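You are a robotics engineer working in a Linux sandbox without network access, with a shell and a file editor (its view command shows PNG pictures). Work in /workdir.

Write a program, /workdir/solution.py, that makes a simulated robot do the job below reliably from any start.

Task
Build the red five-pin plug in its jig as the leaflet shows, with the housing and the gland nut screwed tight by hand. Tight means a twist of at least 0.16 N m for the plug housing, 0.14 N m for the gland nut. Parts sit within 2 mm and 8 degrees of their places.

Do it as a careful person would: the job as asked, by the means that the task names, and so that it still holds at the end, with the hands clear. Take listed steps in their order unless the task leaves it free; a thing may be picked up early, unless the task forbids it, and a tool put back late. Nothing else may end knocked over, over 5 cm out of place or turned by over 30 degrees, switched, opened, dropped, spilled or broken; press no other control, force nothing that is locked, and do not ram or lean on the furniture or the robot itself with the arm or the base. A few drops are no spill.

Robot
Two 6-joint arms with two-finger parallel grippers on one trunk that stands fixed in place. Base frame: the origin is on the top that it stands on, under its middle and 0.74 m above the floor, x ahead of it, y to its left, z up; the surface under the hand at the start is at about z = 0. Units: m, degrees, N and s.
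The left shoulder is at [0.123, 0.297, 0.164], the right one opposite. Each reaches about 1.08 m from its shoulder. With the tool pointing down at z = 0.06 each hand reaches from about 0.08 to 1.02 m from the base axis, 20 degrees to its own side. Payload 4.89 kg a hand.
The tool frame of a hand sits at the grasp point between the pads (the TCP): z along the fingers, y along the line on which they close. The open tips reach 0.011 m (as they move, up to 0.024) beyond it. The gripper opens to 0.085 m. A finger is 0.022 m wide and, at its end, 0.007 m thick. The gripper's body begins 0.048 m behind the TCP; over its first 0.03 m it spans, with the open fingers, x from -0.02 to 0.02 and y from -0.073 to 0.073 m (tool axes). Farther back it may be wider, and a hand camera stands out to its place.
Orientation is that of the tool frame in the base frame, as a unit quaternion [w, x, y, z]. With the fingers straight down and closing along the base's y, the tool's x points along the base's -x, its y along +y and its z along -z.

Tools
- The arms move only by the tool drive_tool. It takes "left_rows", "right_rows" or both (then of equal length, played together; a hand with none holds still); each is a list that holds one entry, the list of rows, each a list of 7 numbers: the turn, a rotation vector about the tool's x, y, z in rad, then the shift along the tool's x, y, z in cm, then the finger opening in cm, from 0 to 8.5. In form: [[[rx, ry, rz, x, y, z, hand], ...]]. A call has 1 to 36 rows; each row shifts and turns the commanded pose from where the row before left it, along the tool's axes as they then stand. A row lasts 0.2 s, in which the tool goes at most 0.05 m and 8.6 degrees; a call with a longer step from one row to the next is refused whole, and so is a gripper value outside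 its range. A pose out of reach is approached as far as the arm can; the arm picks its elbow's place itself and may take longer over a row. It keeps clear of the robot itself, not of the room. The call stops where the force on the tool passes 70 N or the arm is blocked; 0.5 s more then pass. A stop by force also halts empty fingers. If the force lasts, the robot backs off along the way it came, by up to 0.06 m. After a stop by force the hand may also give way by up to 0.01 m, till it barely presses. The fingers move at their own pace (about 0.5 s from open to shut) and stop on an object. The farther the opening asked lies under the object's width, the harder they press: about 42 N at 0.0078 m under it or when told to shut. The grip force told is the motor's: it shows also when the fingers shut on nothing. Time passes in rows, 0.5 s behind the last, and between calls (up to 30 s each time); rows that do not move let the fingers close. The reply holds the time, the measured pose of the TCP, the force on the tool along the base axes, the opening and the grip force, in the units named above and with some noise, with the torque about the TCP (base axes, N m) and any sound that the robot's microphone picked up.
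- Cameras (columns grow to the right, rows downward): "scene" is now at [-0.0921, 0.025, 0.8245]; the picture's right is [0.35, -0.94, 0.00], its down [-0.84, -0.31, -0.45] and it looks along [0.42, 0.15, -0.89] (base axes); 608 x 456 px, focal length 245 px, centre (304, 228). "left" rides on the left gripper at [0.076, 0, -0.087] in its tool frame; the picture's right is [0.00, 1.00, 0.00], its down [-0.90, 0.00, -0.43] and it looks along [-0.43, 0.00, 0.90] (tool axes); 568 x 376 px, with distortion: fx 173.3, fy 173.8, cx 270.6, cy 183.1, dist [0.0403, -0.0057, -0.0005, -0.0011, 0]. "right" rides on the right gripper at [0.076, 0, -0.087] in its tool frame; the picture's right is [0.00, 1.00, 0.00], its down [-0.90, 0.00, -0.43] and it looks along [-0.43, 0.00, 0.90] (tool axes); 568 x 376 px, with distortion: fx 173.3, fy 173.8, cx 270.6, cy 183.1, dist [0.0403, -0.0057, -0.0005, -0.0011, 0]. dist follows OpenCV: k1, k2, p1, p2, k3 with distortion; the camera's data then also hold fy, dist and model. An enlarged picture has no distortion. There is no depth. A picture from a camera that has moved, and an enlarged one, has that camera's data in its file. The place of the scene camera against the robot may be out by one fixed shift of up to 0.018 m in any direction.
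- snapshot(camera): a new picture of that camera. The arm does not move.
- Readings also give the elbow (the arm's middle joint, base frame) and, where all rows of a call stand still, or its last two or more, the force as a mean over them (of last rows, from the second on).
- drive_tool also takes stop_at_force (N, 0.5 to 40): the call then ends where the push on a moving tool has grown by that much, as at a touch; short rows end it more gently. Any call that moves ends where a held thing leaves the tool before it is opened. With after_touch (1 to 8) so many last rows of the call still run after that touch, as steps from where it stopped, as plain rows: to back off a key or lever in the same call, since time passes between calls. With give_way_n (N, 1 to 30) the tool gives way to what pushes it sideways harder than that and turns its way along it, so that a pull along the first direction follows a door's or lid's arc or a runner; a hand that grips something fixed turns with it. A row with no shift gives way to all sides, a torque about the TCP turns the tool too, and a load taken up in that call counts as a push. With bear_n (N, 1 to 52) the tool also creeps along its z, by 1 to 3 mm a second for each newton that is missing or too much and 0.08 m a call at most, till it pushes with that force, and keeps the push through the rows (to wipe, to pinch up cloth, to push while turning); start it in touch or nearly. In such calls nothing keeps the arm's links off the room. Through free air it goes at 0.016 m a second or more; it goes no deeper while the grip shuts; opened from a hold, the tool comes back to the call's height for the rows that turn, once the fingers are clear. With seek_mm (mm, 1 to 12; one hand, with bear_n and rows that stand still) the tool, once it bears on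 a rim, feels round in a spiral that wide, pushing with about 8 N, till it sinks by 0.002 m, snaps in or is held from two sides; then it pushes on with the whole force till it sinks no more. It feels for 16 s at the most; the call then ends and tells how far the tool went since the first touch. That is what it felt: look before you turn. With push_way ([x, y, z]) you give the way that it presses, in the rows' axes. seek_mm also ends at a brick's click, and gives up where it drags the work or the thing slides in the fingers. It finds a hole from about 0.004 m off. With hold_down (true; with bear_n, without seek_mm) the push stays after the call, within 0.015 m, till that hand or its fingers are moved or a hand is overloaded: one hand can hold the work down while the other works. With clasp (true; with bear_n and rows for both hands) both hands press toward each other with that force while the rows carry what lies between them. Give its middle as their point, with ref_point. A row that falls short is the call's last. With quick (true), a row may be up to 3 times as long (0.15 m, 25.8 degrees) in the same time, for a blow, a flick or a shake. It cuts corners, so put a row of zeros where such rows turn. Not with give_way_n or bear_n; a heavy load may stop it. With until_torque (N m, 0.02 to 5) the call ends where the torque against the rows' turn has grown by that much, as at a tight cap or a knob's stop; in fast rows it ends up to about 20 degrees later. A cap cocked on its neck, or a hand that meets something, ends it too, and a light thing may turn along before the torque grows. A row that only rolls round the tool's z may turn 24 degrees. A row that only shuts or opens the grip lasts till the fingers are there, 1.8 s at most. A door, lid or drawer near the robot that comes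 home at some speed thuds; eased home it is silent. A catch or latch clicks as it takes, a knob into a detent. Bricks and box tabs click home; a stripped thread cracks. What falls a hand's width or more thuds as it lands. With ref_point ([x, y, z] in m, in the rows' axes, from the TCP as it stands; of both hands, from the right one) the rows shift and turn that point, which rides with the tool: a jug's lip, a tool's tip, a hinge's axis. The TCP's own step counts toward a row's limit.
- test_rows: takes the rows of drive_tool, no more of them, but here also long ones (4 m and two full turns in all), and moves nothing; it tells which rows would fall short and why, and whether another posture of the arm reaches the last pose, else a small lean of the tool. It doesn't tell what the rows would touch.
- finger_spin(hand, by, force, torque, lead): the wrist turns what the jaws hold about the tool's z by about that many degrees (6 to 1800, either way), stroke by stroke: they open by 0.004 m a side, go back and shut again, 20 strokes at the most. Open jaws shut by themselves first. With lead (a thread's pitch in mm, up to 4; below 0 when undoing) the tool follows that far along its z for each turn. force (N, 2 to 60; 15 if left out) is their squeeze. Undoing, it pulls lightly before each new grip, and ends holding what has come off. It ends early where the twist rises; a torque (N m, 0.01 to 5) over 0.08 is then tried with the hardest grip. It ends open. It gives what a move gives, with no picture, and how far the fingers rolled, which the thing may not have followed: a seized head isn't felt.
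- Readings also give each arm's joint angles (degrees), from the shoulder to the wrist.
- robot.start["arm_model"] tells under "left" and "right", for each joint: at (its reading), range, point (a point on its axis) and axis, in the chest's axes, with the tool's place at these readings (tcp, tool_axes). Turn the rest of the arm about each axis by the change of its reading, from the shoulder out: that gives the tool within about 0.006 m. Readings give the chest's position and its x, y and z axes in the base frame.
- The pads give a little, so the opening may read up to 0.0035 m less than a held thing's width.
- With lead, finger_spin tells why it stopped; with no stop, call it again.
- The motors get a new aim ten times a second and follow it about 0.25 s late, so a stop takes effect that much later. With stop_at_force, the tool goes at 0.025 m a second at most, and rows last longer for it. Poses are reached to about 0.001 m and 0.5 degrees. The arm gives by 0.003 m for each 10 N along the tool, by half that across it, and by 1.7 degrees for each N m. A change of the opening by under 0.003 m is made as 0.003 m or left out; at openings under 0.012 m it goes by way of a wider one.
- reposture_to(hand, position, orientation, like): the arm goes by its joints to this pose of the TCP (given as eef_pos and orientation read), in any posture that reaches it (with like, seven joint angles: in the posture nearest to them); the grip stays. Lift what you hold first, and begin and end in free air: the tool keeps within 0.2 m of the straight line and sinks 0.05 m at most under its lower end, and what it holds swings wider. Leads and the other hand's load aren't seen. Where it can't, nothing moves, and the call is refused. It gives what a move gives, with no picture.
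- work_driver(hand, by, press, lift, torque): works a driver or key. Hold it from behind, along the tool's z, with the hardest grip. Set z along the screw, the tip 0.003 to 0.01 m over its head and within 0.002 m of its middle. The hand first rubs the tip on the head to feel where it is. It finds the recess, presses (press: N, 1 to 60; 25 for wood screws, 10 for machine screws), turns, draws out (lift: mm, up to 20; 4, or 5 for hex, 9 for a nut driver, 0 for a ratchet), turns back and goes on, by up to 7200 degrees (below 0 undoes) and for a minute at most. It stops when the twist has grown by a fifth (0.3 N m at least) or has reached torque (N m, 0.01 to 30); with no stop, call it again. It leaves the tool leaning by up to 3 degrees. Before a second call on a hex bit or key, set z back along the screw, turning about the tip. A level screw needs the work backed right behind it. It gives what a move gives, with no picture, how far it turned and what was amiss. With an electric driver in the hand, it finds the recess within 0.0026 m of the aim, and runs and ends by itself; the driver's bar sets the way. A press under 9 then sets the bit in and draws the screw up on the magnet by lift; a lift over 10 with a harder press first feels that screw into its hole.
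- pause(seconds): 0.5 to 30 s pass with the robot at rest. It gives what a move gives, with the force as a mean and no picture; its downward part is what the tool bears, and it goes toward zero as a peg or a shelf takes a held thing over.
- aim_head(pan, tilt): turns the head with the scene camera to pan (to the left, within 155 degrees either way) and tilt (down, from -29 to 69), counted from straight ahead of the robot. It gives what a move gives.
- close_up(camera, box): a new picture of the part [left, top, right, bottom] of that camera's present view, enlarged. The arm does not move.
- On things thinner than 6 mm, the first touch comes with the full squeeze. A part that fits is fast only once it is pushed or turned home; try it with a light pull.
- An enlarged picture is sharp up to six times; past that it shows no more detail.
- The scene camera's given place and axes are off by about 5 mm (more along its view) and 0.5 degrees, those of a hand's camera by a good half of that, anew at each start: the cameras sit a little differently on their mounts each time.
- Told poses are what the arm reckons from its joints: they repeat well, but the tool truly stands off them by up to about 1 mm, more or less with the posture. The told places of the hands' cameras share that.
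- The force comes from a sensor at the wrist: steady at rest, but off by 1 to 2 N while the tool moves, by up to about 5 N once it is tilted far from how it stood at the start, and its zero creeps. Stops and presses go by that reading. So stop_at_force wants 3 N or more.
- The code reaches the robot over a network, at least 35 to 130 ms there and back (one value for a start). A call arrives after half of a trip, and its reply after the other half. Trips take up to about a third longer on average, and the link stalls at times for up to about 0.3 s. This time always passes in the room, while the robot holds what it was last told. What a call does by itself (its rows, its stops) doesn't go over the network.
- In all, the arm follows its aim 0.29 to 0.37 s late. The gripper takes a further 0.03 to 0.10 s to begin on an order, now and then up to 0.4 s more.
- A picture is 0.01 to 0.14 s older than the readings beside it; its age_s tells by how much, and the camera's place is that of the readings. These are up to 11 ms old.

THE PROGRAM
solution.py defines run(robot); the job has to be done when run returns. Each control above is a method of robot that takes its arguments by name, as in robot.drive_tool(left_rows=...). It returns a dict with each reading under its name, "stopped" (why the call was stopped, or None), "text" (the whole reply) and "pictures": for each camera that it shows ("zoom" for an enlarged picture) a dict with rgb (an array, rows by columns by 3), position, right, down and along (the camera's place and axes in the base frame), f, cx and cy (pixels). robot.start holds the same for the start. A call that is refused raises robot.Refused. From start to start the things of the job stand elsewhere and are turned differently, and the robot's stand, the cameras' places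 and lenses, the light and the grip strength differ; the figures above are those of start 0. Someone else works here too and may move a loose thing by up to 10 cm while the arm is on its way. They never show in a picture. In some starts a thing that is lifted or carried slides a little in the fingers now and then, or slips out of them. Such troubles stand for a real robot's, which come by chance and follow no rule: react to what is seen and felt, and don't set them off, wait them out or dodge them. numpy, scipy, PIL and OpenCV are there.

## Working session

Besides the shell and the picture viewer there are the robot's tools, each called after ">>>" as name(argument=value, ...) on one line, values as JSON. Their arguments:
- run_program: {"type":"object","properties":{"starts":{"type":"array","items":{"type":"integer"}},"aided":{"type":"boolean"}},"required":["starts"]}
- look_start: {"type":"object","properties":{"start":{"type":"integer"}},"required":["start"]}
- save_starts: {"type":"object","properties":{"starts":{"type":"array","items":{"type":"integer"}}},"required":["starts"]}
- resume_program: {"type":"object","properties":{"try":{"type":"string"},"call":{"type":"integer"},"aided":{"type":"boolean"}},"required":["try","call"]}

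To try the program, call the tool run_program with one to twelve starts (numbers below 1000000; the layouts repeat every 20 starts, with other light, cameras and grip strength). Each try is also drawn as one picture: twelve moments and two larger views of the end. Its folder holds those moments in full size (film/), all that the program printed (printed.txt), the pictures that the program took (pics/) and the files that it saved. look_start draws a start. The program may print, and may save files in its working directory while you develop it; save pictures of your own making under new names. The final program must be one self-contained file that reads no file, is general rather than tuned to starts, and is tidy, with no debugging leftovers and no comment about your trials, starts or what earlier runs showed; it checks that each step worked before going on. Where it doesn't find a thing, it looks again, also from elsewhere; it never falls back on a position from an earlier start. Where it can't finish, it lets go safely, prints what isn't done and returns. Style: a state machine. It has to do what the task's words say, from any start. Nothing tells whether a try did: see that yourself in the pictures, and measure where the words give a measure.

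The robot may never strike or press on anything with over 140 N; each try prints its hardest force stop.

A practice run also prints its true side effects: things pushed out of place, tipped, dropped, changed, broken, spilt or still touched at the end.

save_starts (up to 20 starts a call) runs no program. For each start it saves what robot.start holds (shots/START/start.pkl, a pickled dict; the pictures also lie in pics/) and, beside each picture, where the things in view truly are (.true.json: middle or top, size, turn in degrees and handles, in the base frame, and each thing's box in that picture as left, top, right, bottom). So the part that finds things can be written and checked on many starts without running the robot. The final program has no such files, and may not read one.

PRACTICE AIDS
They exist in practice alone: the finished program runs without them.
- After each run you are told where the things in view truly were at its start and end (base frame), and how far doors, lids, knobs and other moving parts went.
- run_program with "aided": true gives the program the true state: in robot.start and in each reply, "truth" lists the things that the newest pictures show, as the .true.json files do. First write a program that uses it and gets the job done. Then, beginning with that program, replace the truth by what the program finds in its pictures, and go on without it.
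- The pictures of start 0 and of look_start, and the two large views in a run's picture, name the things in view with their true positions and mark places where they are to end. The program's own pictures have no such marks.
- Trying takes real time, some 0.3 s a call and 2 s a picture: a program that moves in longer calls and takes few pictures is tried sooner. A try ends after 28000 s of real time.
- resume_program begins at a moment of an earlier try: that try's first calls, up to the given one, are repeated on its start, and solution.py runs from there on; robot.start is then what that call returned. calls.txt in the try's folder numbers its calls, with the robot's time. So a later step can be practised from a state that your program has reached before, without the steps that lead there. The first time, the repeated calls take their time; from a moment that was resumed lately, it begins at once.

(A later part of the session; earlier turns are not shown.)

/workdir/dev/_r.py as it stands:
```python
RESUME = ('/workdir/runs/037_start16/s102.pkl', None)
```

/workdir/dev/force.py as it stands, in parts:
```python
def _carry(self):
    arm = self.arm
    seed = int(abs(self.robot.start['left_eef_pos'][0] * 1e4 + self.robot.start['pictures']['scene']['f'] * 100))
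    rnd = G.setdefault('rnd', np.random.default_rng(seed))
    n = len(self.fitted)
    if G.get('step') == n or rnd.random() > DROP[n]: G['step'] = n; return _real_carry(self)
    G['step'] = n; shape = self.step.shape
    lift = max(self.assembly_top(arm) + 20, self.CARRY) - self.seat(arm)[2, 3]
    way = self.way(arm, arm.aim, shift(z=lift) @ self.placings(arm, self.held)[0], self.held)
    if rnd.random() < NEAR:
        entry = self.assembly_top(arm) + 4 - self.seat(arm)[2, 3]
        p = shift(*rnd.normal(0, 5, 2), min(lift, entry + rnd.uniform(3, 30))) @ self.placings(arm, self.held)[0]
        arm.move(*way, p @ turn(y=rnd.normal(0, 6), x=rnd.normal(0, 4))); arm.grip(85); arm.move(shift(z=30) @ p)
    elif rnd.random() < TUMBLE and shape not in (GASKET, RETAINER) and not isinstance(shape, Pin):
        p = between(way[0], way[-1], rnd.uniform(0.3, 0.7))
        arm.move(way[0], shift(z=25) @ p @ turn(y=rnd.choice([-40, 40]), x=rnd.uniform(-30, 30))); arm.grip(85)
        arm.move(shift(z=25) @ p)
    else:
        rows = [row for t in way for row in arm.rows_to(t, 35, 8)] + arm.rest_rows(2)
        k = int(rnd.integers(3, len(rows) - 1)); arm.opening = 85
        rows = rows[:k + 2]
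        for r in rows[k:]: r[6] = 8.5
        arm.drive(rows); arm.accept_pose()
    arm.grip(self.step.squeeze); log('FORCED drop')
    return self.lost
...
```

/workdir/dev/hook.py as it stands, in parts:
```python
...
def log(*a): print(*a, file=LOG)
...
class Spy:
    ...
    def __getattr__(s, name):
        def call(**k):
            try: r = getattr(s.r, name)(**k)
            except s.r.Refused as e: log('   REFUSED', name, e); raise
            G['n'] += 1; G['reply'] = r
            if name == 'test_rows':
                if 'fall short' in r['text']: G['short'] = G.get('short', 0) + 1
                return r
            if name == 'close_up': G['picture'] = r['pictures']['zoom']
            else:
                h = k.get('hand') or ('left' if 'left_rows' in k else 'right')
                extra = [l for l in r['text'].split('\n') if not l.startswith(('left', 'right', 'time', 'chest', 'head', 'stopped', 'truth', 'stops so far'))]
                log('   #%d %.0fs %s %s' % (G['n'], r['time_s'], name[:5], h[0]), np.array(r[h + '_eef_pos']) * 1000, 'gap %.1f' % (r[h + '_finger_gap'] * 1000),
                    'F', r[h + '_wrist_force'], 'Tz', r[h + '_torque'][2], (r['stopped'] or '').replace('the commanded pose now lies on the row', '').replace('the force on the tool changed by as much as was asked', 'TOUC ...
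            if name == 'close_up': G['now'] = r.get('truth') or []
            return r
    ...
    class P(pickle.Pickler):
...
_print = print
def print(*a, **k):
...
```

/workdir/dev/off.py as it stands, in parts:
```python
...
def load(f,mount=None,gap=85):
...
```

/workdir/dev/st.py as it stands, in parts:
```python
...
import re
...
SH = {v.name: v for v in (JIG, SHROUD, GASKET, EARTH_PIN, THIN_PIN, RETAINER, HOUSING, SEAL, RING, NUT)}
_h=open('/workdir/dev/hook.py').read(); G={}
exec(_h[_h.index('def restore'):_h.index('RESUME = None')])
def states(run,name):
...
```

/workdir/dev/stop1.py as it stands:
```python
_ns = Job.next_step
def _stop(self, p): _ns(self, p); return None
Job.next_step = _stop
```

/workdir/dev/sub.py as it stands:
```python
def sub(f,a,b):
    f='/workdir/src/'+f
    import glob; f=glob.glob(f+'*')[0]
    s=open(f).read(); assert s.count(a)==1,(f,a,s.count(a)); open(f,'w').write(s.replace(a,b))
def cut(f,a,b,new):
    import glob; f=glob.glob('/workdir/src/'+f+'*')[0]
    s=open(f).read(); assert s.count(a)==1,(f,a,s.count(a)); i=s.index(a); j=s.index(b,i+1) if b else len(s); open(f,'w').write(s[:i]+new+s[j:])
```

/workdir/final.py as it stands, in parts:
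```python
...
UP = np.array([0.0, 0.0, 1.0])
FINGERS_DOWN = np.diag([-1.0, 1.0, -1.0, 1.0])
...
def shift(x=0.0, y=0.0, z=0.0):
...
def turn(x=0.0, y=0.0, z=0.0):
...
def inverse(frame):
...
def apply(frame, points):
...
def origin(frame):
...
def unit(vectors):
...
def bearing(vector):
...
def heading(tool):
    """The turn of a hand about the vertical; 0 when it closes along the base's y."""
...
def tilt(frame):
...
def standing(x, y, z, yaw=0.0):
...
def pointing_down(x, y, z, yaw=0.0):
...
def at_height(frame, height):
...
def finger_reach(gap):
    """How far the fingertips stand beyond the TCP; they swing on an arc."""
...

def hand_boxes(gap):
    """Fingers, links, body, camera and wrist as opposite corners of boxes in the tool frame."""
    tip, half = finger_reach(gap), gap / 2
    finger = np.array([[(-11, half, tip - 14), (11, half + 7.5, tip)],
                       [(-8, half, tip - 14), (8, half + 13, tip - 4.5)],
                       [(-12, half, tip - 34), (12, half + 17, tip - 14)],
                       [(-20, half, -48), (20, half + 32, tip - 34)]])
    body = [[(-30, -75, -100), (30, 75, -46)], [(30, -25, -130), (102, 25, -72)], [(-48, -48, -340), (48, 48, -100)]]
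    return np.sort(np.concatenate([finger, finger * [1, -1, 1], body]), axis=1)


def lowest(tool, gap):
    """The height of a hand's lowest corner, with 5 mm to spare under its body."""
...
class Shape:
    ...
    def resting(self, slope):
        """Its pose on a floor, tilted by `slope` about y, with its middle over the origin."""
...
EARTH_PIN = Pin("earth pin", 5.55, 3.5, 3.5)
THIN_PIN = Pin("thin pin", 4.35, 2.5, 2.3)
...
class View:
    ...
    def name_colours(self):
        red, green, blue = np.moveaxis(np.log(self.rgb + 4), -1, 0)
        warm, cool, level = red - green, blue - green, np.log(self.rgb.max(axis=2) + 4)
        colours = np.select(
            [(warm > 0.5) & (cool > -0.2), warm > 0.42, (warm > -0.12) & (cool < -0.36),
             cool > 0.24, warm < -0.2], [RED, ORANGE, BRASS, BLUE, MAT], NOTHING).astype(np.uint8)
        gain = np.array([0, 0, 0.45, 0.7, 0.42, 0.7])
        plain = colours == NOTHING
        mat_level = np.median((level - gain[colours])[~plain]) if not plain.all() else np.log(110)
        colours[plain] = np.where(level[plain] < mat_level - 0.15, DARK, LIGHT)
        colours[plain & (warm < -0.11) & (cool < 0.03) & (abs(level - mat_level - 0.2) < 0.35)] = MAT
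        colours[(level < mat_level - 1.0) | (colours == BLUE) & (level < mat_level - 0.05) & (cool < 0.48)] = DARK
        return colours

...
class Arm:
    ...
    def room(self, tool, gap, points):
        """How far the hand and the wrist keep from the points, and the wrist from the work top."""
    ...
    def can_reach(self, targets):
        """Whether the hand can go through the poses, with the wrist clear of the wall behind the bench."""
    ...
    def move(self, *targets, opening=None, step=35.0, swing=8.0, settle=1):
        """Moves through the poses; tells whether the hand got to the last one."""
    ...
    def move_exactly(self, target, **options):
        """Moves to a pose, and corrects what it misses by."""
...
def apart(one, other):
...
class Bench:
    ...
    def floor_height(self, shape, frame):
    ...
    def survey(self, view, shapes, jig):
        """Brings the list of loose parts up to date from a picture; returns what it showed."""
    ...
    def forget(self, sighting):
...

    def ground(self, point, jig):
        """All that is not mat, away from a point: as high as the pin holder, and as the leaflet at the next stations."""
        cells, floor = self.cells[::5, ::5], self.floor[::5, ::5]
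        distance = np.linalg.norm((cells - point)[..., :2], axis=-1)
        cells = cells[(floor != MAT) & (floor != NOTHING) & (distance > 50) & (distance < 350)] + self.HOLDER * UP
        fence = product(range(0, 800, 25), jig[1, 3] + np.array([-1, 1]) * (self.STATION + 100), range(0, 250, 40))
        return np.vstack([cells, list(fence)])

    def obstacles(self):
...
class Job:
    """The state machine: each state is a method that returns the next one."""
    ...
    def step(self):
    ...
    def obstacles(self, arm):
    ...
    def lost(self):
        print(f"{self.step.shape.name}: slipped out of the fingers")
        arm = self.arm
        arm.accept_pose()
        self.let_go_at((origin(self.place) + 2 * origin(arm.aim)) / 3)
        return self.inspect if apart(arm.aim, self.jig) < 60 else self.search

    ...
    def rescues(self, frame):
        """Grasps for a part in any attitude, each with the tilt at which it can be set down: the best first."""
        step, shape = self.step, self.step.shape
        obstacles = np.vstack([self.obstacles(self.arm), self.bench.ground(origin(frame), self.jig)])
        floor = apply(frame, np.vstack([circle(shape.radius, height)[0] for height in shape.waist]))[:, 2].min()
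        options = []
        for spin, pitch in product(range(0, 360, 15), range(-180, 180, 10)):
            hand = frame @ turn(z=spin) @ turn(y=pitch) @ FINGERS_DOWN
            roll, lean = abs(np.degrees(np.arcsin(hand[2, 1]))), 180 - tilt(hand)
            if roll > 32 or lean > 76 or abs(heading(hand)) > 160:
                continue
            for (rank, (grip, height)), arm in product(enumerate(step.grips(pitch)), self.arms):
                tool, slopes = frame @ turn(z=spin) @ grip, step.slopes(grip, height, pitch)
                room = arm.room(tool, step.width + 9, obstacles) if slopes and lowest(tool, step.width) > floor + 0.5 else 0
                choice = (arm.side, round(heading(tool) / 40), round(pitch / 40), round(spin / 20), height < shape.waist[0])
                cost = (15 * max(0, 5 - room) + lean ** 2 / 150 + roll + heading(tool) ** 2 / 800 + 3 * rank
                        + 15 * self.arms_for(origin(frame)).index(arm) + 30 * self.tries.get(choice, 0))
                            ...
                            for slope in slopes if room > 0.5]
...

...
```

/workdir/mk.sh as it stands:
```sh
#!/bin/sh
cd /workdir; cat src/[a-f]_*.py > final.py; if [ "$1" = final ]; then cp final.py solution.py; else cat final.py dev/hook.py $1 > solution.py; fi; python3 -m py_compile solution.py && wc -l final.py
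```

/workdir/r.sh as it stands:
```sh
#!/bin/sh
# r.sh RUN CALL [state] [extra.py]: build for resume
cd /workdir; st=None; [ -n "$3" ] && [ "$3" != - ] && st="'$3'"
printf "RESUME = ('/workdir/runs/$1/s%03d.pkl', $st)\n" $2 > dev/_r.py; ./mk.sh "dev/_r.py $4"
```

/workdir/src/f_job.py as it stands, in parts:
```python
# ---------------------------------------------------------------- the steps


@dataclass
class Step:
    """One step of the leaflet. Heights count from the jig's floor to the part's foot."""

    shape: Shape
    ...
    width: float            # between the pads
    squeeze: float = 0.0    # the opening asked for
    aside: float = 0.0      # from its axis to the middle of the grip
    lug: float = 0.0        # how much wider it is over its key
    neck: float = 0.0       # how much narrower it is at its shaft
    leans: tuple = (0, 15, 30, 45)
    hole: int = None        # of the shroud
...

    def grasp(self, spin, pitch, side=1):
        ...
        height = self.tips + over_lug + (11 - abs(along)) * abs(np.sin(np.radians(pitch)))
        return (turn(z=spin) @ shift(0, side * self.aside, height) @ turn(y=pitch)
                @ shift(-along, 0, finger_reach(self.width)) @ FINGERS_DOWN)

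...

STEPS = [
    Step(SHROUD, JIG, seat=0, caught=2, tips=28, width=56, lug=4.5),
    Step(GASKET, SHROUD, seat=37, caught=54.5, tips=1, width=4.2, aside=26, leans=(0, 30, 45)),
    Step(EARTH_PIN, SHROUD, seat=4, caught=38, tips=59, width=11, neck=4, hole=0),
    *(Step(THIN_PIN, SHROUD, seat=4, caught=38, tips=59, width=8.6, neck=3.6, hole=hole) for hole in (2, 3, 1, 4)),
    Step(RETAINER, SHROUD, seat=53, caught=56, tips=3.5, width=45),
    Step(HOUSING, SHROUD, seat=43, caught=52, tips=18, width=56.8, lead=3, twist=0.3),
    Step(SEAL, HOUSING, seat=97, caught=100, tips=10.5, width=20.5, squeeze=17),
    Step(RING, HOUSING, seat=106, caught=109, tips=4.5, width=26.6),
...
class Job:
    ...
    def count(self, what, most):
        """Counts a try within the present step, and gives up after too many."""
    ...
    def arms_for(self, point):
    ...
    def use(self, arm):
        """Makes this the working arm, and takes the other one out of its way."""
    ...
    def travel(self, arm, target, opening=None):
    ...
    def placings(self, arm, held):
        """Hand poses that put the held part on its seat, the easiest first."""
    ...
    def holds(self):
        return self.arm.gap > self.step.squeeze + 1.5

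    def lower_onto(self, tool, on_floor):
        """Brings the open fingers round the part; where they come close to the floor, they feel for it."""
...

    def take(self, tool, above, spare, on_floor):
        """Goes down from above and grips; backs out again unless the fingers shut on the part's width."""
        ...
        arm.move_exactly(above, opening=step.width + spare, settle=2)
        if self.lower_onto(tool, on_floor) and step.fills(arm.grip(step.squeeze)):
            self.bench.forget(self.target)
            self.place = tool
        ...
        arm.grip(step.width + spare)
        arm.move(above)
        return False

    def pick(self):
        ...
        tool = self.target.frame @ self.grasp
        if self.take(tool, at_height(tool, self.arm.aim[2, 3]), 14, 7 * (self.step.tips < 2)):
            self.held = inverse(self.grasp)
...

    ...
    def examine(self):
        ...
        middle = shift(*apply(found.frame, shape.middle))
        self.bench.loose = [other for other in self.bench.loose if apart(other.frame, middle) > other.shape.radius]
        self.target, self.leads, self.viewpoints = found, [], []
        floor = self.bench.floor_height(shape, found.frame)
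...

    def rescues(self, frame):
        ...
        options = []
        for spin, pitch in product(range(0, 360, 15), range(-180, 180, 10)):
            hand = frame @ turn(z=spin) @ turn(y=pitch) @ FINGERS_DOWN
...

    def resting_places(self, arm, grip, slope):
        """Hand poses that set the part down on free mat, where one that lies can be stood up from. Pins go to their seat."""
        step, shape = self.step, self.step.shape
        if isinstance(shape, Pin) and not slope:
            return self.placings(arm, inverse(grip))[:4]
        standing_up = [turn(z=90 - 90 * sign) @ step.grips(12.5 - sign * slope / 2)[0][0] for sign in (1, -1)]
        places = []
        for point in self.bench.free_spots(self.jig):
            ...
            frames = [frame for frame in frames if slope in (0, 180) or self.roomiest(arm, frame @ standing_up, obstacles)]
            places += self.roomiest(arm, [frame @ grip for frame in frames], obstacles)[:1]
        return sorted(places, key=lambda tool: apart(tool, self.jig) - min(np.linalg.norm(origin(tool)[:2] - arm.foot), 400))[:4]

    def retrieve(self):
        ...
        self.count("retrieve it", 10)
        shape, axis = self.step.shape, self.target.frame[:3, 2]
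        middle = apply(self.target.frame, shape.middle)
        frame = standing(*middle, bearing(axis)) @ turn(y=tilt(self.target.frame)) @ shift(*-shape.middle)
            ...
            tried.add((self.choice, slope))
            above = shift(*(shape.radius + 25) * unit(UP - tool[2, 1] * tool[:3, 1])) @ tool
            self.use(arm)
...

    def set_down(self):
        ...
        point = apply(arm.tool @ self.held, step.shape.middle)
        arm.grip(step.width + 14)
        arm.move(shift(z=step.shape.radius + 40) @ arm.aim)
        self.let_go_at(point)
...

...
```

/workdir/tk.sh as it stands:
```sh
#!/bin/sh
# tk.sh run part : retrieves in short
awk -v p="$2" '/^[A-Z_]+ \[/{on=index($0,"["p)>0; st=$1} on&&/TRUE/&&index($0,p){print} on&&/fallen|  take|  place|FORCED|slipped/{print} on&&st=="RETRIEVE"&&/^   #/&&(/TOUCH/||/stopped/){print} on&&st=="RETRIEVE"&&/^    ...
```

View /workdir/v.png

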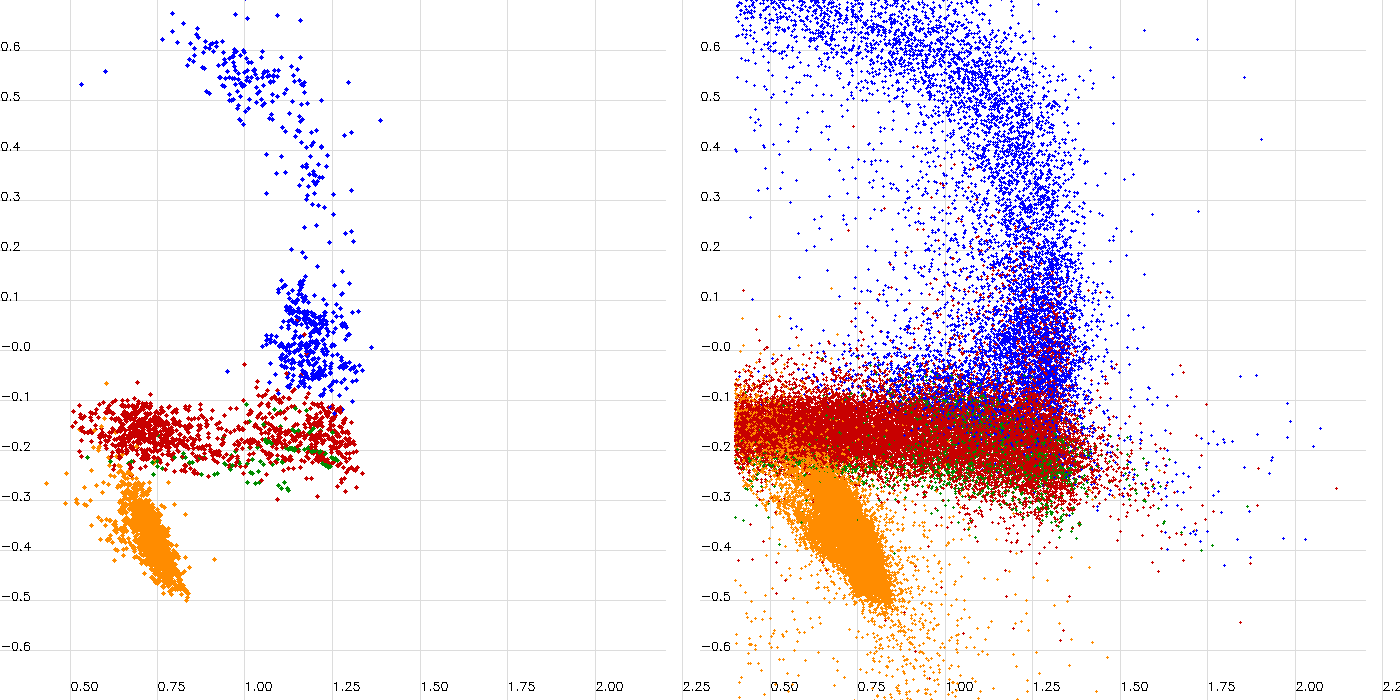

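```bash
cd /workdir; python3 - <<'E'
import pickle,numpy as np
R=[r for r in pickle.load(open('/tmp/red.pkl','rb')) if np.isfinite(r[2][0])]
K=np.array([r[1] for r in R]); P=np.array([r[5] for r in R]); M=np.array([r[2] for r in R]); print(M.mean(0),M.std(0))
w,c,l=P[...,0],P[...,1],P[...,2]
def rep(name,red):
    f=red.mean(1); print(name,' '.join('%s %.2f/%.2f'%(k,f[K==k].mean(),np.percentile(f[K==k],97 if k=='orange' else 3)) for k in ('orange','red_mat','red_jig','red_tray')))
rep('now',(w>.5)&(c>-.2))
for a,b in ((-.02,.3),(0,.35),(.05,.4),(.1,.5),(.15,.55),(.2,.65),(.3,.8)): rep('line %.2f %.2f'%(a,b),(w>.5)&(c>a-b*w))
for w0,b in ((.65,.5),(.7,.5),(.7,.8),(.75,1)): rep('knee %.2f %.2f'%(w0,b),(w>.5)&(c>-.21-b*np.maximum(0,w-w0)))
for k in (.5,1):
  c2=c-k*(M[:,1:]-M[:,1].mean())
  for a,b in ((0,.35),(.05,.4),(.1,.5)): rep('cast %.1f line %.2f %.2f'%(k,a,b),(w>.5)&(c2>a-b*w))
E
```

```text
[-0.40478978 -0.17178659] [0.03997286 0.0303743 ]
now orange 0.02/0.13 red_mat 0.41/0.03 red_jig 0.66/0.08 red_tray 0.96/0.85
line -0.02 0.30 orange 0.02/0.15 red_mat 0.89/0.55 red_jig 0.87/0.57 red_tray 0.98/0.90
line 0.00 0.35 orange 0.03/0.18 red_mat 0.91/0.61 red_jig 0.89/0.62 red_tray 0.98/0.90
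line 0.05 0.40 orange 0.02/0.12 red_mat 0.89/0.55 red_jig 0.86/0.53 red_tray 0.98/0.90
line 0.10 0.50 orange 0.02/0.19 red_mat 0.91/0.58 red_jig 0.87/0.55 red_tray 0.98/0.90
line 0.15 0.55 orange 0.01/0.12 red_mat 0.89/0.56 red_jig 0.84/0.49 red_tray 0.98/0.90
line 0.20 0.65 orange 0.02/0.18 red_mat 0.90/0.58 red_jig 0.85/0.53 red_tray 0.98/0.90
line 0.30 0.80 orange 0.02/0.18 red_mat 0.90/0.58 red_jig 0.83/0.48 red_tray 0.98/0.90
knee 0.65 0.50 orange 0.03/0.18 red_mat 0.91/0.58 red_jig 0.89/0.63 red_tray 0.98/0.90
knee 0.70 0.50 orange 0.03/0.17 red_mat 0.89/0.53 red_jig 0.89/0.60 red_tray 0.98/0.90
knee 0.70 0.80 orange 0.03/0.17 red_mat 0.90/0.55 red_jig 0.89/0.62 red_tray 0.98/0.90
knee 0.75 1.00 orange 0.03/0.17 red_mat 0.88/0.52 red_jig 0.88/0.58 red_tray 0.98/0.90
cast 0.5 line 0.00 0.35 orange 0.02/0.15 red_mat 0.91/0.63 red_jig 0.89/0.63 red_tray 0.98/0.90
cast 0.5 line 0.05 0.40 orange 0.01/0.10 red_mat 0.89/0.60 red_jig 0.87/0.55 red_tray 0.98/0.90
cast 0.5 line 0.10 0.50 orange 0.02/0.13 red_mat 0.91/0.63 red_jig 0.88/0.57 red_tray 0.98/0.90
cast 1.0 line 0.00 0.35 orange 0.02/0.13 red_mat 0.91/0.63 red_jig 0.89/0.62 red_tray 0.98/0.90
cast 1.0 line 0.05 0.40 orange 0.01/0.08 red_mat 0.89/0.57 red_jig 0.87/0.55 red_tray 0.98/0.90
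cast 1.0 line 0.10 0.50 orange 0.02/0.12 red_mat 0.90/0.61 red_jig 0.88/0.57 red_tray 0.98/0.90
```

```bash
cd /workdir; python3 - <<'E'
exec(open('/workdir/dev/sub.py').read())
sub('c',"[(warm > 0.5) & (cool > -0.2), warm > 0.42,","[(warm > 0.5) & (cool > 0.03 - 0.38 * warm), warm > 0.42,")
E
grep -A1 "^RETRIEVE" runs/040_start123/log.txt | head -4;  cat > dev/t28.py <<'E'
exec(open('/workdir/dev/st.py').read())
def hd(t): return '%s h%.0f p%.0f r%.0f' % (origin(t).round().astype(int), heading(t), np.degrees(np.arcsin(t[2, 0])), np.degrees(np.arcsin(t[2, 1])))
j=[j for j,p in states('040_start123','RETRIEVE')][0]; sh=j.step.shape
def opts():
    middle=apply(j.target.frame,sh.middle); axis=j.target.frame[:3,2]
    frame = standing(*middle, bearing(axis)) @ turn(y=tilt(j.target.frame)) @ shift(*-sh.middle)
    frame = shift(z=max(0, j.bench.floor_height(sh, shift(*middle)) - apply(frame, sh.points)[:, 2].min())) @ frame
    R=j.rescues(frame); print(len(R))
    for k,(choice,arm,tool,grip,slope) in enumerate(R[:16]): print('  ',choice,hd(tool),slope,'room %.1f'%arm.room(tool,j.step.width+9,j.obstacles(arm)))
opts()
for i in (34,35,36):
    t=time.time(); print([(s.shape.name,round(s.score,1),origin(s.frame).round().tolist()) for s in j.bench.survey(load('/workdir/runs/040_start123/p%03d.pkl'%i),[EARTH_PIN,THIN_PIN],j.jig)],len(j.bench.loose),time.time()-t)
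opts()
E
python3 dev/t28.py
```

```text
RETRIEVE [earth pin] #176 real 686 cpu 134
   #179 326s drive l [340.5 480.1 329.9] gap 85.1 F [-0.3, 0.8, -0.8] Tz -0.01  
--
RETRIEVE [earth pin] #194 real 852 cpu 179
16
   ('left', 2, -2, 0, np.True_) [225 258  31] h60 p-12 r0 88 room 12.8
   ('left', 2, -2, 0, np.True_) [217 244  31] h60 p-2 r0 88 room 5.9
   ('left', 2, -2, 0, np.True_) [219 248  31] h60 p8 r0 88 room 6.2
   ('left', -3, 2, 9, np.True_) [225 258  31] h-120 p12 r0 -88 room 12.8
   ('left', -3, 2, 9, np.True_) [217 244  31] h-120 p2 r0 -88 room 5.9
   ('right', 2, -2, 0, np.True_) [225 258  31] h60 p-12 r0 88 room 12.8
   ('left', -3, 2, 9, np.True_) [219 248  31] h-120 p-8 r0 -88 room 6.2
   ('right', 2, -2, 0, np.True_) [217 244  31] h60 p-2 r0 88 room 5.9
   ('right', 2, -2, 0, np.True_) [219 248  31] h60 p8 r0 88 room 6.2
   ('left', 2, -2, 0, np.True_) [227 261  31] h60 p-2 r0 88 room 12.6
   ('right', -3, 2, 9, np.True_) [225 258  31] h-120 p12 r0 -88 room 12.8
   ('right', -3, 2, 9, np.True_) [217 244  31] h-120 p2 r0 -88 room 5.9
   ('right', -3, 2, 9, np.True_) [219 248  31] h-120 p-8 r0 -88 room 6.2
   ('left', -3, 2, 9, np.True_) [227 261  31] h-120 p2 r0 -88 room 12.6
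   ('right', 2, -2, 0, np.True_) [227 261  31] h60 p-2 r0 88 room 12.6
   ('right', -3, 2, 9, np.True_) [227 261  31] h-120 p2 r0 -88 room 12.6
[] 9 2.3040339946746826
[] 9 1.9791407585144043
[] 9 1.3159964084625244
16
   ('left', 2, -2, 0, np.True_) [225 258  31] h60 p-12 r0 88 room 12.2
   ('left', 2, -2, 0, np.True_) [219 248  31] h60 p8 r0 88 room 4.8
   ('left', 2, -2, 0, np.True_) [217 244  31] h60 p-2 r0 88 room 4.3
   ('left', -3, 2, 9, np.True_) [225 258  31] h-120 p12 r0 -88 room 12.2
   ('right', 2, -2, 0, np.True_) [225 258  31] h60 p-12 r0 88 room 12.2
   ('left', -3, 2, 9, np.True_) [219 248  31] h-120 p-8 r0 -88 room 4.8
   ('right', 2, -2, 0, np.True_) [219 248  31] h60 p8 r0 88 room 4.8
   ('left', 2, -2, 0, np.True_) [227 261  31] h60 p-2 r0 88 room 14.6
   ('left', -3, 2, 9, np.True_) [217 244  31] h-120 p2 r0 -88 room 4.3
   ('right', 2, -2, 0, np.True_) [217 244  31] h60 p-2 r0 88 room 4.3
   ('right', -3, 2, 9, np.True_) [225 258  31] h-120 p12 r0 -88 room 12.2
   ('right', -3, 2, 9, np.True_) [219 248  31] h-120 p-8 r0 -88 room 4.8
   ('left', -3, 2, 9, np.True_) [227 261  31] h-120 p2 r0 -88 room 14.6
   ('right', 2, -2, 0, np.True_) [227 261  31] h60 p-2 r0 88 room 14.6
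   ('right', -3, 2, 9, np.True_) [217 244  31] h-120 p2 r0 -88 room 4.3
   ('right', -3, 2, 9, np.True_) [227 261  31] h-120 p2 r0 -88 room 14.6
```

```bash
cd /workdir; for f in runs/0*/log.txt; do awk -v f=$f '/FORCED/{fo=NR} /^   #/{last=$0} /^[A-Z_]+ \[/{if($1!="LOST")st=$1} />> .*slipped/{ if(NR-fo>3){print f, st, $0; l=last; sub(/F \[.*Tz [-0-9.]*/,"",l); print "     ", substr(l,1,110); want=3}} want&&/TRUE/&&!/tray|tier|tower|holder|leaflet|screw/{print "     ",$0; want=0}' $f; done | sed 's/runs.//; s/.log.txt//; s/ slipped out of the fingers//' | cut -c1-130 | head -90
```

```text
019_start3 CARRY >> gasket:
         #134 199s drive l [247.8 254.1  33.6] gap 0.0  stopped in row 2 (left hand): the force on the tool passed i
            TRUE gasket [201. 100.  89.] yaw -94.0 tilt 1 [0.085, 0.092]
026_start34 CARRY >> shroud:
         #66 114s drive l [299.6   0.2 132.3] gap 0.0  stopped in row 12 (left hand): the held thing left the tool; 
            TRUE plug shroud [378.  16.  27.] yaw -178.0 tilt 180 [0.0, 0.053]
026_start38 CARRY >> earth pin:
         #102 171s drive r [ 184.9 -143.9  168.9] gap 0.0  stopped in row 4 (right hand): the held thing left the to
            TRUE thick earth pin [ 172. -163.   38.] yaw -122.0 tilt 0 [0.004, 0.071]
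028_start8 CARRY >> thin pin:
         #145 276s drive r [ 232.2 -116.4  163.2] gap 0.0  stopped in row 6 (right hand): the held thing left the to
            TRUE thin pin [262. -86.   4.] yaw 89.0 tilt 88 [-0.003, 0.011]
033_start108 INSERT >> shroud:
         #71 135s drive l [299.7   0.1  64.9] gap 0.0   
033_start108 CARRY >> gasket:
         #135 313s drive l [266.4 160.7 110.5] gap 0.0  stopped in row 5 (left hand): the held thing left the tool; 
034_start15 SET_DOWN >> shroud:
         #155 464s drive l [213.6  39.  136.3] gap 0.0  stopped in row 7 (left hand): the held thing left the tool; 
            TRUE plug shroud [243.  39.  27.] yaw -152.0 tilt 180 [0.0, 0.053]
034_start18 SET_DOWN >> earth pin:
         #140 298s drive r [242.2   2.1 111.8] gap 0.0  stopped in row 7 (right hand): the held thing left the tool;
            TRUE thick earth pin [228.  26.   5.] yaw 128.0 tilt 87 [-0.003, 0.013]
035_start18 CARRY >> earth pin:
         #200 482s drive r [420.6  61.1 157.2] gap 0.0  stopped in row 6 (right hand): the held thing left the tool;
            TRUE thick earth pin [460.  61.   5.] yaw 109.0 tilt 87 [-0.004, 0.014]
040_start125 SET_DOWN >> shroud:
         #117 310s drive r [380.9  86.6 127.2] gap 0.0  stopped in row 6 (right hand): the held thing left the tool;
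            TRUE plug shroud [421. 146.  27.] yaw 95.0 tilt 180 [0.0, 0.053]
```

```bash
cd /workdir; cp -r src /tmp/src_040; python3 - <<'E'
exec(open('/workdir/dev/sub.py').read())
sub('a','''def hand_boxes(gap):''','''def pads(gap, along, depth):
    """A hand that points down, with the origin `along` from the middle of its pads and `depth` from their tips."""
    return shift(-along, 0, finger_reach(gap) - depth) @ FINGERS_DOWN


def hand_boxes(gap):''')
sub('f','''# ---------------------------------------------------------------- the steps

''','''# ---------------------------------------------------------------- the steps

Grip = namedtuple("Grip", "rank hand width slopes")
PAD_POINTS = [(0, 10), (5, 6), (-5, 6), (0, 3), (8.5, 2.5), (-8.5, 2.5)]

''')
sub('f',"    squeeze: float = 0.0    # the opening asked for\n","    squeeze: float = 85.0   # how much farther than that they are told to shut\n")
sub('f',"    neck: float = 0.0       # how much narrower it is at its shaft\n","    shaft: float = 0.0      # how thick a pin is below its head\n")
cut('f',"        return (turn(z=spin) @ shift(0, side * self.aside, height)","STEPS = [",'''        return turn(z=spin) @ shift(0, side * self.aside, height) @ turn(y=pitch) @ pads(self.width, along, 0)

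    def grips(self):
        """The ways to hold a fallen part: on its waist, else by its ends or, if it is a pin, by its shaft."""
        shape, (low, high) = self.shape, self.shape.waist
        lying, upright = [shape.side, -shape.side], [0] if self.shaft else [0, 180]
        heights = dict.fromkeys([(low + high) / 2, max((low + high) / 2, high - 5)])
        holds = list(product(PAD_POINTS, heights, dict.fromkeys([self.aside, -self.aside])))
        for pitch in range(-180, 180, 10):
            for rank, (point, height, aside) in enumerate(holds):
                hand = shift(0, aside, height) @ turn(y=pitch) @ pads(self.width, *point)
                yield Grip(rank, hand, self.width, upright + lying)
            for height in (32, 12) if self.shaft else ():
                yield Grip(12, shift(z=height) @ turn(y=pitch) @ pads(self.shaft, 0, 2), self.shaft, lying)
        length = shape.height - shape.outside[0, 1]
        for (rank, point), way in product(enumerate(PAD_POINTS), () if self.shaft else (90, -90)):
            yield Grip(12 + rank, shift(*shape.middle) @ turn(y=90) @ turn(z=way) @ pads(length, *point), length, lying)

    def slopes(self, grip):
        """The tilts at which the part can be put down from a grip, each with the hand's lean; a pin stands in its hole."""
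        for slope in grip.slopes:
            tool = self.shape.resting(slope) @ grip.hand
            if 180 - tilt(tool) < 76 and (lowest(tool, grip.width) > -1.5 or self.shaft and not slope):
                yield slope, 180 - tilt(tool)


''')
sub('f',"width=11, neck=4,","width=11, shaft=7,"); sub('f',"width=8.6, neck=3.6,","width=8.6, shaft=5,")
sub('f',"squeeze=17","squeeze=3.5")
sub('f',"return self.arm.gap > self.step.squeeze + 1.5","return self.arm.gap > self.arm.opening + 1.5")
cut('f',"    def take(self, tool","        arm.move(above)\n",'''    def take(self, tool, above, width, spare, on_floor):
        """Goes down from above and grips; backs out again unless the fingers shut on the part's width."""
        arm, step = self.arm, self.step
        self.count(self.choice, 8)
        arm.move_exactly(above, opening=width + spare, settle=2)
        if self.lower_onto(tool, on_floor) and -2.2 < arm.grip(width - step.squeeze) - width < 2.2 + step.lug:
            self.bench.forget(self.target)
            self.place = tool
            return True
        arm.grip(width + spare)
''')
sub('f',"self.arm.aim[2, 3]), 14, 7 *","self.arm.aim[2, 3]), self.step.width, 14, 7 *")
cut('f',"        for spin, pitch in product(range(0, 360, 15), range(-180, 180, 10)):","    def resting_places",'''        spun = [(spin, frame @ turn(z=spin)) for spin in range(0, 360, 15)]
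        for grip in step.grips():
            slopes = list(step.slopes(grip))
            for spin, part in spun if slopes else ():
                tool = part @ grip.hand
                roll, lean, yaw = abs(np.degrees(np.arcsin(tool[2, 1]))), 180 - tilt(tool), heading(tool)
                if roll > 32 or lean > 76 or abs(yaw) > 160 or lowest(tool, grip.width) < floor + 0.5:
                    continue
                for rank, arm in enumerate(self.arms_for(origin(frame))):
                    room = arm.room(tool, grip.width + 9, obstacles)
                    choice = (arm.side, grip.width, round(yaw / 40), round(1.5 * tool[2, 0]), round(spin / 20))
                    cost = (15 * max(0, 5 - room) + lean ** 2 / 150 + roll + yaw ** 2 / 800 + 3 * grip.rank
                            + 15 * rank + 30 * self.tries.get(choice, 0))
                    options += [(cost + last_lean ** 2 / 150 + abs(slope), choice, arm, tool, grip, slope)
                                for slope, last_lean in slopes if room > 0.5]
        return [option[1:] for option in sorted(options, key=lambda option: option[0])]

''')
sub('f','''    def resting_places(self, arm, grip, slope):''','''    def resting_places(self, arm, held, slope):''')
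sub('f',"return self.placings(arm, inverse(grip))[:4]","return self.placings(arm, held)[:4]")
sub('f',"""        standing_up = [turn(z=90 - 90 * sign) @ step.grips(12.5 - sign * slope / 2)[0][0] for sign in (1, -1)]
""","""        standing_up = [standing(0, 0, shape.waist.mean(), 90 - 90 * sign) @ turn(y=12.5 - sign * slope / 2)
                       @ pads(step.width, *PAD_POINTS[0]) for sign in (1, -1)]
""")
sub('f',"[frame @ grip for frame in frames]","[frame @ inverse(held) for frame in frames]")
cut('f',"            above = shift(*(shape.radius + 25)","            if isinstance(shape, Pin) and not slope:\n                return self.carry",'''            back = -tool[:3, 2] if step.aside else unit(UP - tool[2, 1] * tool[:3, 1])
            above, held = shift(*(shape.radius + 25) * back) @ tool, inverse(grip.hand)
            self.use(arm)
            way_in = [*self.way(arm, arm.aim, above), tool]
            places = self.resting_places(arm, held, slope) if arm.can_reach(way_in) else []
            place = next((place for place in places if arm.can_reach(way_in + self.way(arm, tool, place, held))), None)
            if place is None:
                continue
            spare = 9 + 2 * min(step.lug, arm.room(tool, grip.width + 9, self.obstacles(arm)))
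            if not (self.travel(arm, above, opening=85) and self.take(tool, above, grip.width, spare, 1.0)):
                break
            self.held = inverse(arm.tool) @ tool @ held
''')
sub('f',"        shape, axis = self.step.shape, self.target.frame[:3, 2]\n","        step, shape, axis = self.step, self.step.shape, self.target.frame[:3, 2]\n")
sub('f',"        arm.grip(step.width + 14)\n        arm.move(shift(z=step.shape.radius + 40)","        arm.grip(arm.gap + 14)\n        arm.move(shift(z=step.shape.radius + 40)")
sub('f',"        arm.grip(step.squeeze)\n","        arm.grip(step.width - step.squeeze)\n")
sub('f',"""        self.bench.loose = [other for other in self.bench.loose if apart(other.frame, middle) > other.shape.radius]
""","""        self.bench.account_for(shape, middle)
""")
sub('e','''    def ground(self, point, jig):''','''    def account_for(self, shape, middle):
        """Drops the sightings that a fallen part explains: those in its place, and weak ones of its colour close by."""
        self.loose = [other for other in self.loose if apart(other.frame, middle) > other.shape.radius
                      + shape.height * (other.shape.colour == shape.colour and other.score < 1.75)]

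    def ground(self, point, jig):''')
E
sed -i 's/arm.grip(self.step.squeeze); log/arm.grip(0); log/' dev/force.py; grep -n "squeeze" src/f_job.py | cut -c1-120
cat > dev/t28.py <<'E'
exec(open('/workdir/dev/st.py').read())
def hd(t): return '%s h%.0f p%.0f r%.0f' % (origin(t).round().astype(int), heading(t), np.degrees(np.arcsin(t[2, 0])), np.degrees(np.arcsin(t[2, 1])))
for a in sys.argv[1:]:
    run,name,k=a.split(':'); j=[j for j,p in states(run,'RETRIEVE') if j.step.shape.name.startswith(name)][int(k)]; sh=j.step.shape
    middle=apply(j.target.frame,sh.middle); axis=j.target.frame[:3,2]; j.bench.account_for(sh,shift(*middle))
    frame = standing(*middle, bearing(axis)) @ turn(y=tilt(j.target.frame)) @ shift(*-sh.middle)
    frame = shift(z=max(0, j.bench.floor_height(sh, shift(*middle)) - apply(frame, sh.points)[:, 2].min())) @ frame
    t=time.time(); R=j.rescues(frame); print(a,len(R),'%.0fs'%(time.time()-t),middle)
    for k,(choice,arm,tool,grip,slope) in enumerate(R[:3]):
        P=j.resting_places(arm,inverse(grip.hand),slope); print('  ',choice,hd(tool),slope,'room %.1f'%arm.room(tool,grip.width+9,j.obstacles(arm)),[hd(p) for p in P[:2]])
E
python3 dev/t28.py 040_start123:earth:0 040_start122:clamp:0 040_start121:gasket:0 040_start126:housing:0 040_start126:cable:0 040_start126:retainer:0
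```

```text
17:    squeeze: float = 85.0   # how much farther than that they are told to shut
64:    Step(SEAL, HOUSING, seat=97, caught=100, tips=10.5, width=20.5, squeeze=3.5),
355:        if self.lower_onto(tool, on_floor) and -2.2 < arm.grip(width - step.squeeze) - width < 2.2 + step.lug:
601:        arm.grip(step.width - step.squeeze)
040_start123:earth:0 16 2s [227.81 263.47   8.77]
   ('left', 7, 2, 0, 0) [217 244  31] h60 p-2 r0 88 room 6.0 ['[340 112  27] h-90 p-2 r0', '[330 172  27] h-90 p-2 r0']
   ('left', 7, 2, 0, 0) [219 248  30] h60 p8 r0 88 room 8.1 ['[340 108  26] h-90 p8 r0', '[330 168  26] h-90 p8 r0']
   ('left', 7, 2, 0, 0) [225 258  31] h60 p-12 r0 88 room 14.3 ['[340  96  27] h-90 p-12 r0', '[330 156  27] h-90 p-12 r0']
040_start122:clamp:0 14 10s [ 468.6  -111.91   11.27]
   ('right', np.float64(11.5), 0, 0, 8) [ 455 -113   32] h4 p-15 r0 -90 room 5.2 ['[413  16  35] h30 p0 r0', '[402 -60  35] h0 p0 r0']
   ('right', np.float64(11.5), 0, 0, 9) [ 460 -113   35] h4 p-0 r0 -90 room 4.8 ['[413  16  35] h30 p0 r0', '[402 -60  35] h0 p0 r0']
   ('right', np.float64(11.5), 0, -1, 8) [ 450 -113   28] h4 p-30 r0 -90 room 5.7 ['[413  16  35] h30 p0 r0', '[402 -60  35] h0 p0 r0']
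040_start121:gasket:0 45 17s [310.45   3.42  59.99]
   ('right', 4.2, 1, 1, 1) [309  27  86] h26 p42 r10 0 room 1.2 ['[ 303 -114   24] h60 p0 r0', '[182 -44  24] h0 p0 r0']
   ('right', 4.2, 0, 1, 17) [321 -17  86] h5 p42 r-10 0 room 1.3 ['[432 -26  24] h0 p0 r0', '[142  24  24] h0 p0 r0']
   ('left', 4.2, 1, 1, 1) [309  27  86] h26 p42 r10 0 room 1.1 ['[ 303 -114   24] h60 p0 r0', '[182 -44  24] h0 p0 r0']
040_start126:housing:0 5908 36s [198.86  22.52  30.67]
   ('right', 56.8, 0, 1, 14) [204  22  56] h-4 p30 r-0 115 room 25.9 ['[420 -40  41] h90 p-35 r0', '[420  90  41] h-90 p-35 r0']
   ('right', 56.8, 0, -1, 14) [194  23  56] h-4 p-30 r-0 -115 room 49.5 ['[420 -40  40] h-90 p35 r0', '[420  90  40] h90 p35 r0']
   ('right', 56.8, 0, 1, 14) [204  24  56] h11 p30 r-0 115 room 19.2 ['[420 -40  41] h90 p-35 r0', '[420  90  41] h-90 p-35 r0']
040_start126:cable:0 1320 16s [301.53  -1.37 122.64]
   ('right', 20.5, -1, 0, 0) [300   0 148] h-41 p12 r0 0 room 4.7 ['[420  -2  26] h-90 p-30 r0', '[412  80  26] h0 p-30 r0']
   ('right', 20.5, -1, 0, 0) [306  -5 146] h-41 p12 r0 0 room 4.2 ['[420  -9  30] h-90 p-30 r0', '[419  80  30] h0 p-30 r0']
   ('right', 20.5, -1, 0, 0) [303  -3 146] h-41 p2 r0 0 room 4.4 ['[420  -6  28] h-90 p-40 r0', '[416  80  28] h0 p-40 r0']
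040_start126:retainer:0 420 7s [343.18 -79.58  13.67]
   ('right', 45, -2, 0, 9) [343 -78  33] h-75 p-3 r0 0 room 11.6 ['[186  20  23] h0 p20 r0', '[420 -14  23] h90 p20 r0']
   ('right', 45, 3, 1, 0) [343 -78  30] h105 p23 r0 0 room 6.7 ['[416 -22  21] h30 p0 r0', '[175  20  21] h0 p0 r0']
   ('right', 45, 3, 0, 0) [341 -71  28] h105 p13 r0 0 room 14.3 ['[182  20  22] h0 p-10 r0', '[422 -19  22] h30 p-10 r0']
```

```bash
cd /workdir; python3 - <<'E'
exec(open('/workdir/dev/sub.py').read())
sub('f',"self.bench.ground(origin(frame), self.jig)])\n        floor","self.bench.ground(apply(frame, shape.middle), self.jig)])\n        floor")
s=open('/workdir/dev/hook.py').read()
s=s.replace("if 'fall short' in r['text']: G['short'] = G.get('short', 0) + 1","if 'fall short' in r['text']:\n                    G['short'] = G.get('short', 0) + 1\n                    if G.get('why'): log('      SHORT', list(k)[0][0], len(list(k.values())[0][0]), r['text'][:260].replace('\\n', ' '))")
open('/workdir/dev/hook.py','w').write(s)
open('/workdir/dev/why.py','w').write("G['why'] = 1\n")
E
python3 dev/t28.py 040_start123:earth:0; ./r.sh 040_start123 176 - "dev/stop1.py dev/why.py"
```

```text
040_start123:earth:0 132 1s [227.81 263.47   8.77]
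   ('left', 11, 2, 0, 0) [239 283  33] h60 p18 r0 0 room 22.1 ['[163 100  73] h-0 p-70 r0', '[187  76  73] h90 p-70 r0']
   ('left', 11, 2, 0, 0) [241 286  34] h60 p18 r0 0 room 19.6 ['[163 100  76] h-0 p-70 r0', '[187  76  76] h90 p-70 r0']
   ('left', 11, 2, 1, 0) [241 287  33] h60 p28 r0 0 room 16.8 ['[163 100  77] h-0 p-60 r0', '[164 106  77] h-15 p-60 r0']
1634 final.py
```

>>> resume_program(try="040_start123", call=176, aided=true)

```text
start 123: the program ran to its end; ended at 979 s after 421 calls; force stops 0; side effects: none; picture: runs/041_start123/film.png
truly, at the start (base frame, m): plug shroud middle [0.315, 0.295, 0.031], turned -77.0 degrees; pin retainer middle [0.316, -0.045, 0.01], turned -88.0 degrees; gasket middle [0.235, 0.276, 0.007], turned -77.0 degrees; cable seal middle [0.319, -0.11, 0.013], turned -88.0 degrees; clamp ring middle [0.321, -0.162, 0.01], turned -88.0 degrees; plug housing middle [0.295, 0.377, 0.036], turned -77.0 degrees; gland nut middle [0.214, 0.361, 0.017], turned -77.0 degrees; five-pin plug leaflet middle [0.512, 0.086, 0.133], turned -91.0 degrees; housing tray middle [0.266, 0.327, 0.007], turned -77.0 degrees; gland tray middle [0.318, -0.1, 0.007], turned -88.0 degrees
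truly, at the end (base frame, m): plug shroud middle [0.198, 0.1, 0.039], turned -90.0 degrees; pin retainer middle [0.316, -0.045, 0.01], turned -88.0 degrees; gasket middle [0.2, 0.101, 0.052], turned -80.0 degrees; cable seal middle [0.319, -0.11, 0.013], turned -88.0 degrees; clamp ring middle [0.321, -0.162, 0.01], turned -88.0 degrees; thick earth pin middle [0.228, 0.264, 0.009], turned 161.0 degrees; thin pin middle [0.133, -0.121, 0.038], turned -68.0 degrees; thin pin middle [0.145, -0.148, 0.038], turned -68.0 degrees; plug housing middle [0.295, 0.377, 0.036], turned -77.0 degrees; gland nut middle [0.214, 0.361, 0.017], turned -77.0 degrees; scorched tier middle [0.28, -0.44, 0.021], turned -90.0 degrees; gland tray middle [0.318, -0.1, 0.007], turned -88.0 degrees; housing tray middle [0.266, 0.327, 0.007], turned -77.0 degrees; tower lid middle [0.175, -0.44, 0.007], turned -90.0 degrees; socket tier middle [0.28, -0.54, 0.021], turned -90.0 degrees; five-pin plug leaflet middle [0.512, 0.086, 0.133], turned -91.0 degrees
Stopped: too many tries to retrieve it. Not done: earth pin, thin pin, thin pin, thin pin, thin pin, retainer, housing, cable seal, clamp ring, gland nut.
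real 1457 s, pictures 76
```

```bash
cd /workdir; ./tk.sh 041_start123 "earth pin" | head; grep SHORT runs/041_start123/log.txt | head -14 | cut -c1-280
```

```text
 TRUE thick earth pin [228. 264. 9.] yaw 161.0 tilt 87 [0.001, 0.017]
 fallen 2.04 [227.8 263.4 9.4] tilt 87.2 toward 60
 fallen 2.03 [227.8 263.5 8.9] tilt 87.6 toward 60
 fallen 2.14 [228. 263.4 8.8] tilt 87.3 toward 60
 fallen 2.15 [228. 263.4 9.2] tilt 87.5 toward 60
 fallen 2.06 [227.8 263.3 9.6] tilt 87.5 toward 60
 fallen 2.18 [227.9 263.4 9. ] tilt 87.4 toward 60
 fallen 2.00 [228. 263.4 9. ] tilt 87.4 toward 60
 fallen 2.12 [227.9 263.5 9.3] tilt 87.3 toward 60
 fallen 1.98 [227.9 263.5 8.8] tilt 87.6 toward 60
      SHORT l 8 left hand would fall short: row 6, 7, 8 (row 6: the arm would meet the robot's body; short by 0.018 m and 0.0 degrees; another posture of the arm reaches the last pose)
      SHORT l 8 left hand would fall short: row 6 (row 6: the arm would meet the robot's body; short by 0.008 m and 0.0 degrees; no clear posture reaches the last pose from here; it does with the tool turned by [-13.0, 8.0, 0.0] degrees about the base axes)
      SHORT r 5 right hand would fall short: row 3, 4, 5 (row 3: joint 3 at its end (1 is at the shoulder); short by 0.037 m and 4.0 degrees; no clear posture reaches the last pose from here)
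      SHORT r 5 right hand would fall short: row 3, 4, 5 (row 3: the arm would meet the other arm; short by 0.021 m and 2.0 degrees; no clear posture reaches the last pose from here)
      SHORT l 8 left hand would fall short: row 7, 8 (row 7: the arm would meet the robot's body; short by 0.109 m and 0.0 degrees; no clear posture reaches the last pose from here; it does with the tool turned by [7.0, 12.0, -5.0] degrees about the base axes)
      SHORT l 8 left hand would fall short: row 8 (row 8: the arm would meet the robot's body; short by 0.019 m and 0.0 degrees; no clear posture reaches the last pose from here; it does with the tool turned by [-7.0, -13.0, -3.0] degrees about the base axes)
      SHORT r 5 right hand would fall short: row 3, 4, 5 (row 3: joint 6 at its end (1 is at the shoulder); short by 0.037 m and 8.0 degrees; no clear posture reaches the last pose from here)
      SHORT l 8 left hand would fall short: row 8 (row 8: the arm would meet the robot's body; short by 0.019 m and 0.0 degrees; no clear posture reaches the last pose from here; it does with the tool turned by [7.0, 13.0, 3.0] degrees about the base axes)
      SHORT r 5 right hand would fall short: row 4, 5 (row 4: the arm would meet the other arm; short by 0.208 m and 0.0 degrees; no clear posture reaches the last pose from here)
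      SHORT l 8 left hand would fall short: row 8 (row 8: the arm would meet the robot's body; short by 0.015 m and 0.0 degrees; no clear posture reaches the last pose from here; it does with the tool turned by [-7.0, -13.0, -1.0] degrees about the base axes)
      SHORT l 8 left hand would fall short: row 8 (row 8: the arm would meet the robot's body; short by 0.008 m and 0.0 degrees; no clear posture reaches the last pose from here; it does with the tool turned by [-7.0, -12.0, -6.0] degrees about the base axes)
      SHORT l 8 left hand would fall short: row 7, 8 (row 7: the arm would meet the robot's body; short by 0.147 m and 0.0 degrees; another posture of the arm reaches the last pose)
      SHORT l 8 left hand would fall short: row 8 (row 8: the arm would meet the robot's body; short by 0.008 m and 0.0 degrees; no clear posture reaches the last pose from here; it does with the tool turned by [7.0, 12.0, 6.0] degrees about the base axes)
      SHORT r 5 right hand would fall short: row 3, 4, 5 (row 3: joint 6 at its end (1 is at the shoulder); short by 0.035 m and 8.0 degrees; no clear posture reaches the last pose from here)
```

```bash
cd /workdir; cat > dev/pk2.py <<'E'
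def _t(self):
    shape, axis = self.step.shape, self.target.frame[:3, 2]
    middle = apply(self.target.frame, shape.middle)
    frame = standing(*middle, bearing(axis)) @ turn(y=tilt(self.target.frame)) @ shift(*-shape.middle)
    frame = shift(z=max(0, self.bench.floor_height(shape, shift(*middle)) - apply(frame, shape.points)[:, 2].min())) @ frame
    R = {}
    for c, arm, tool, grip, slope in self.rescues(frame):
        if arm is self.right: R.setdefault(c, tool)
    for p in ((340, 480, 330), (340, 650, 380), (200, 750, 380), (480, 420, 420), (60, 780, 380)):
        self.left.move(at_height(self.left.aim, 380), pointing_down(*p)); out = ''
        for c, tool in R.items():
            arm = self.right; out += ' h%.0f/p%.0f:%d' % (heading(tool), np.degrees(np.arcsin(tool[2, 0])), arm.can_reach([*self.way(arm, arm.aim, shift(z=30) @ tool), tool]))
        _print(p, out)
Job.retrieve = _t
E
./r.sh 040_start123 176 - "dev/pk2.py dev/why.py"
```

```text
1634 final.py
```

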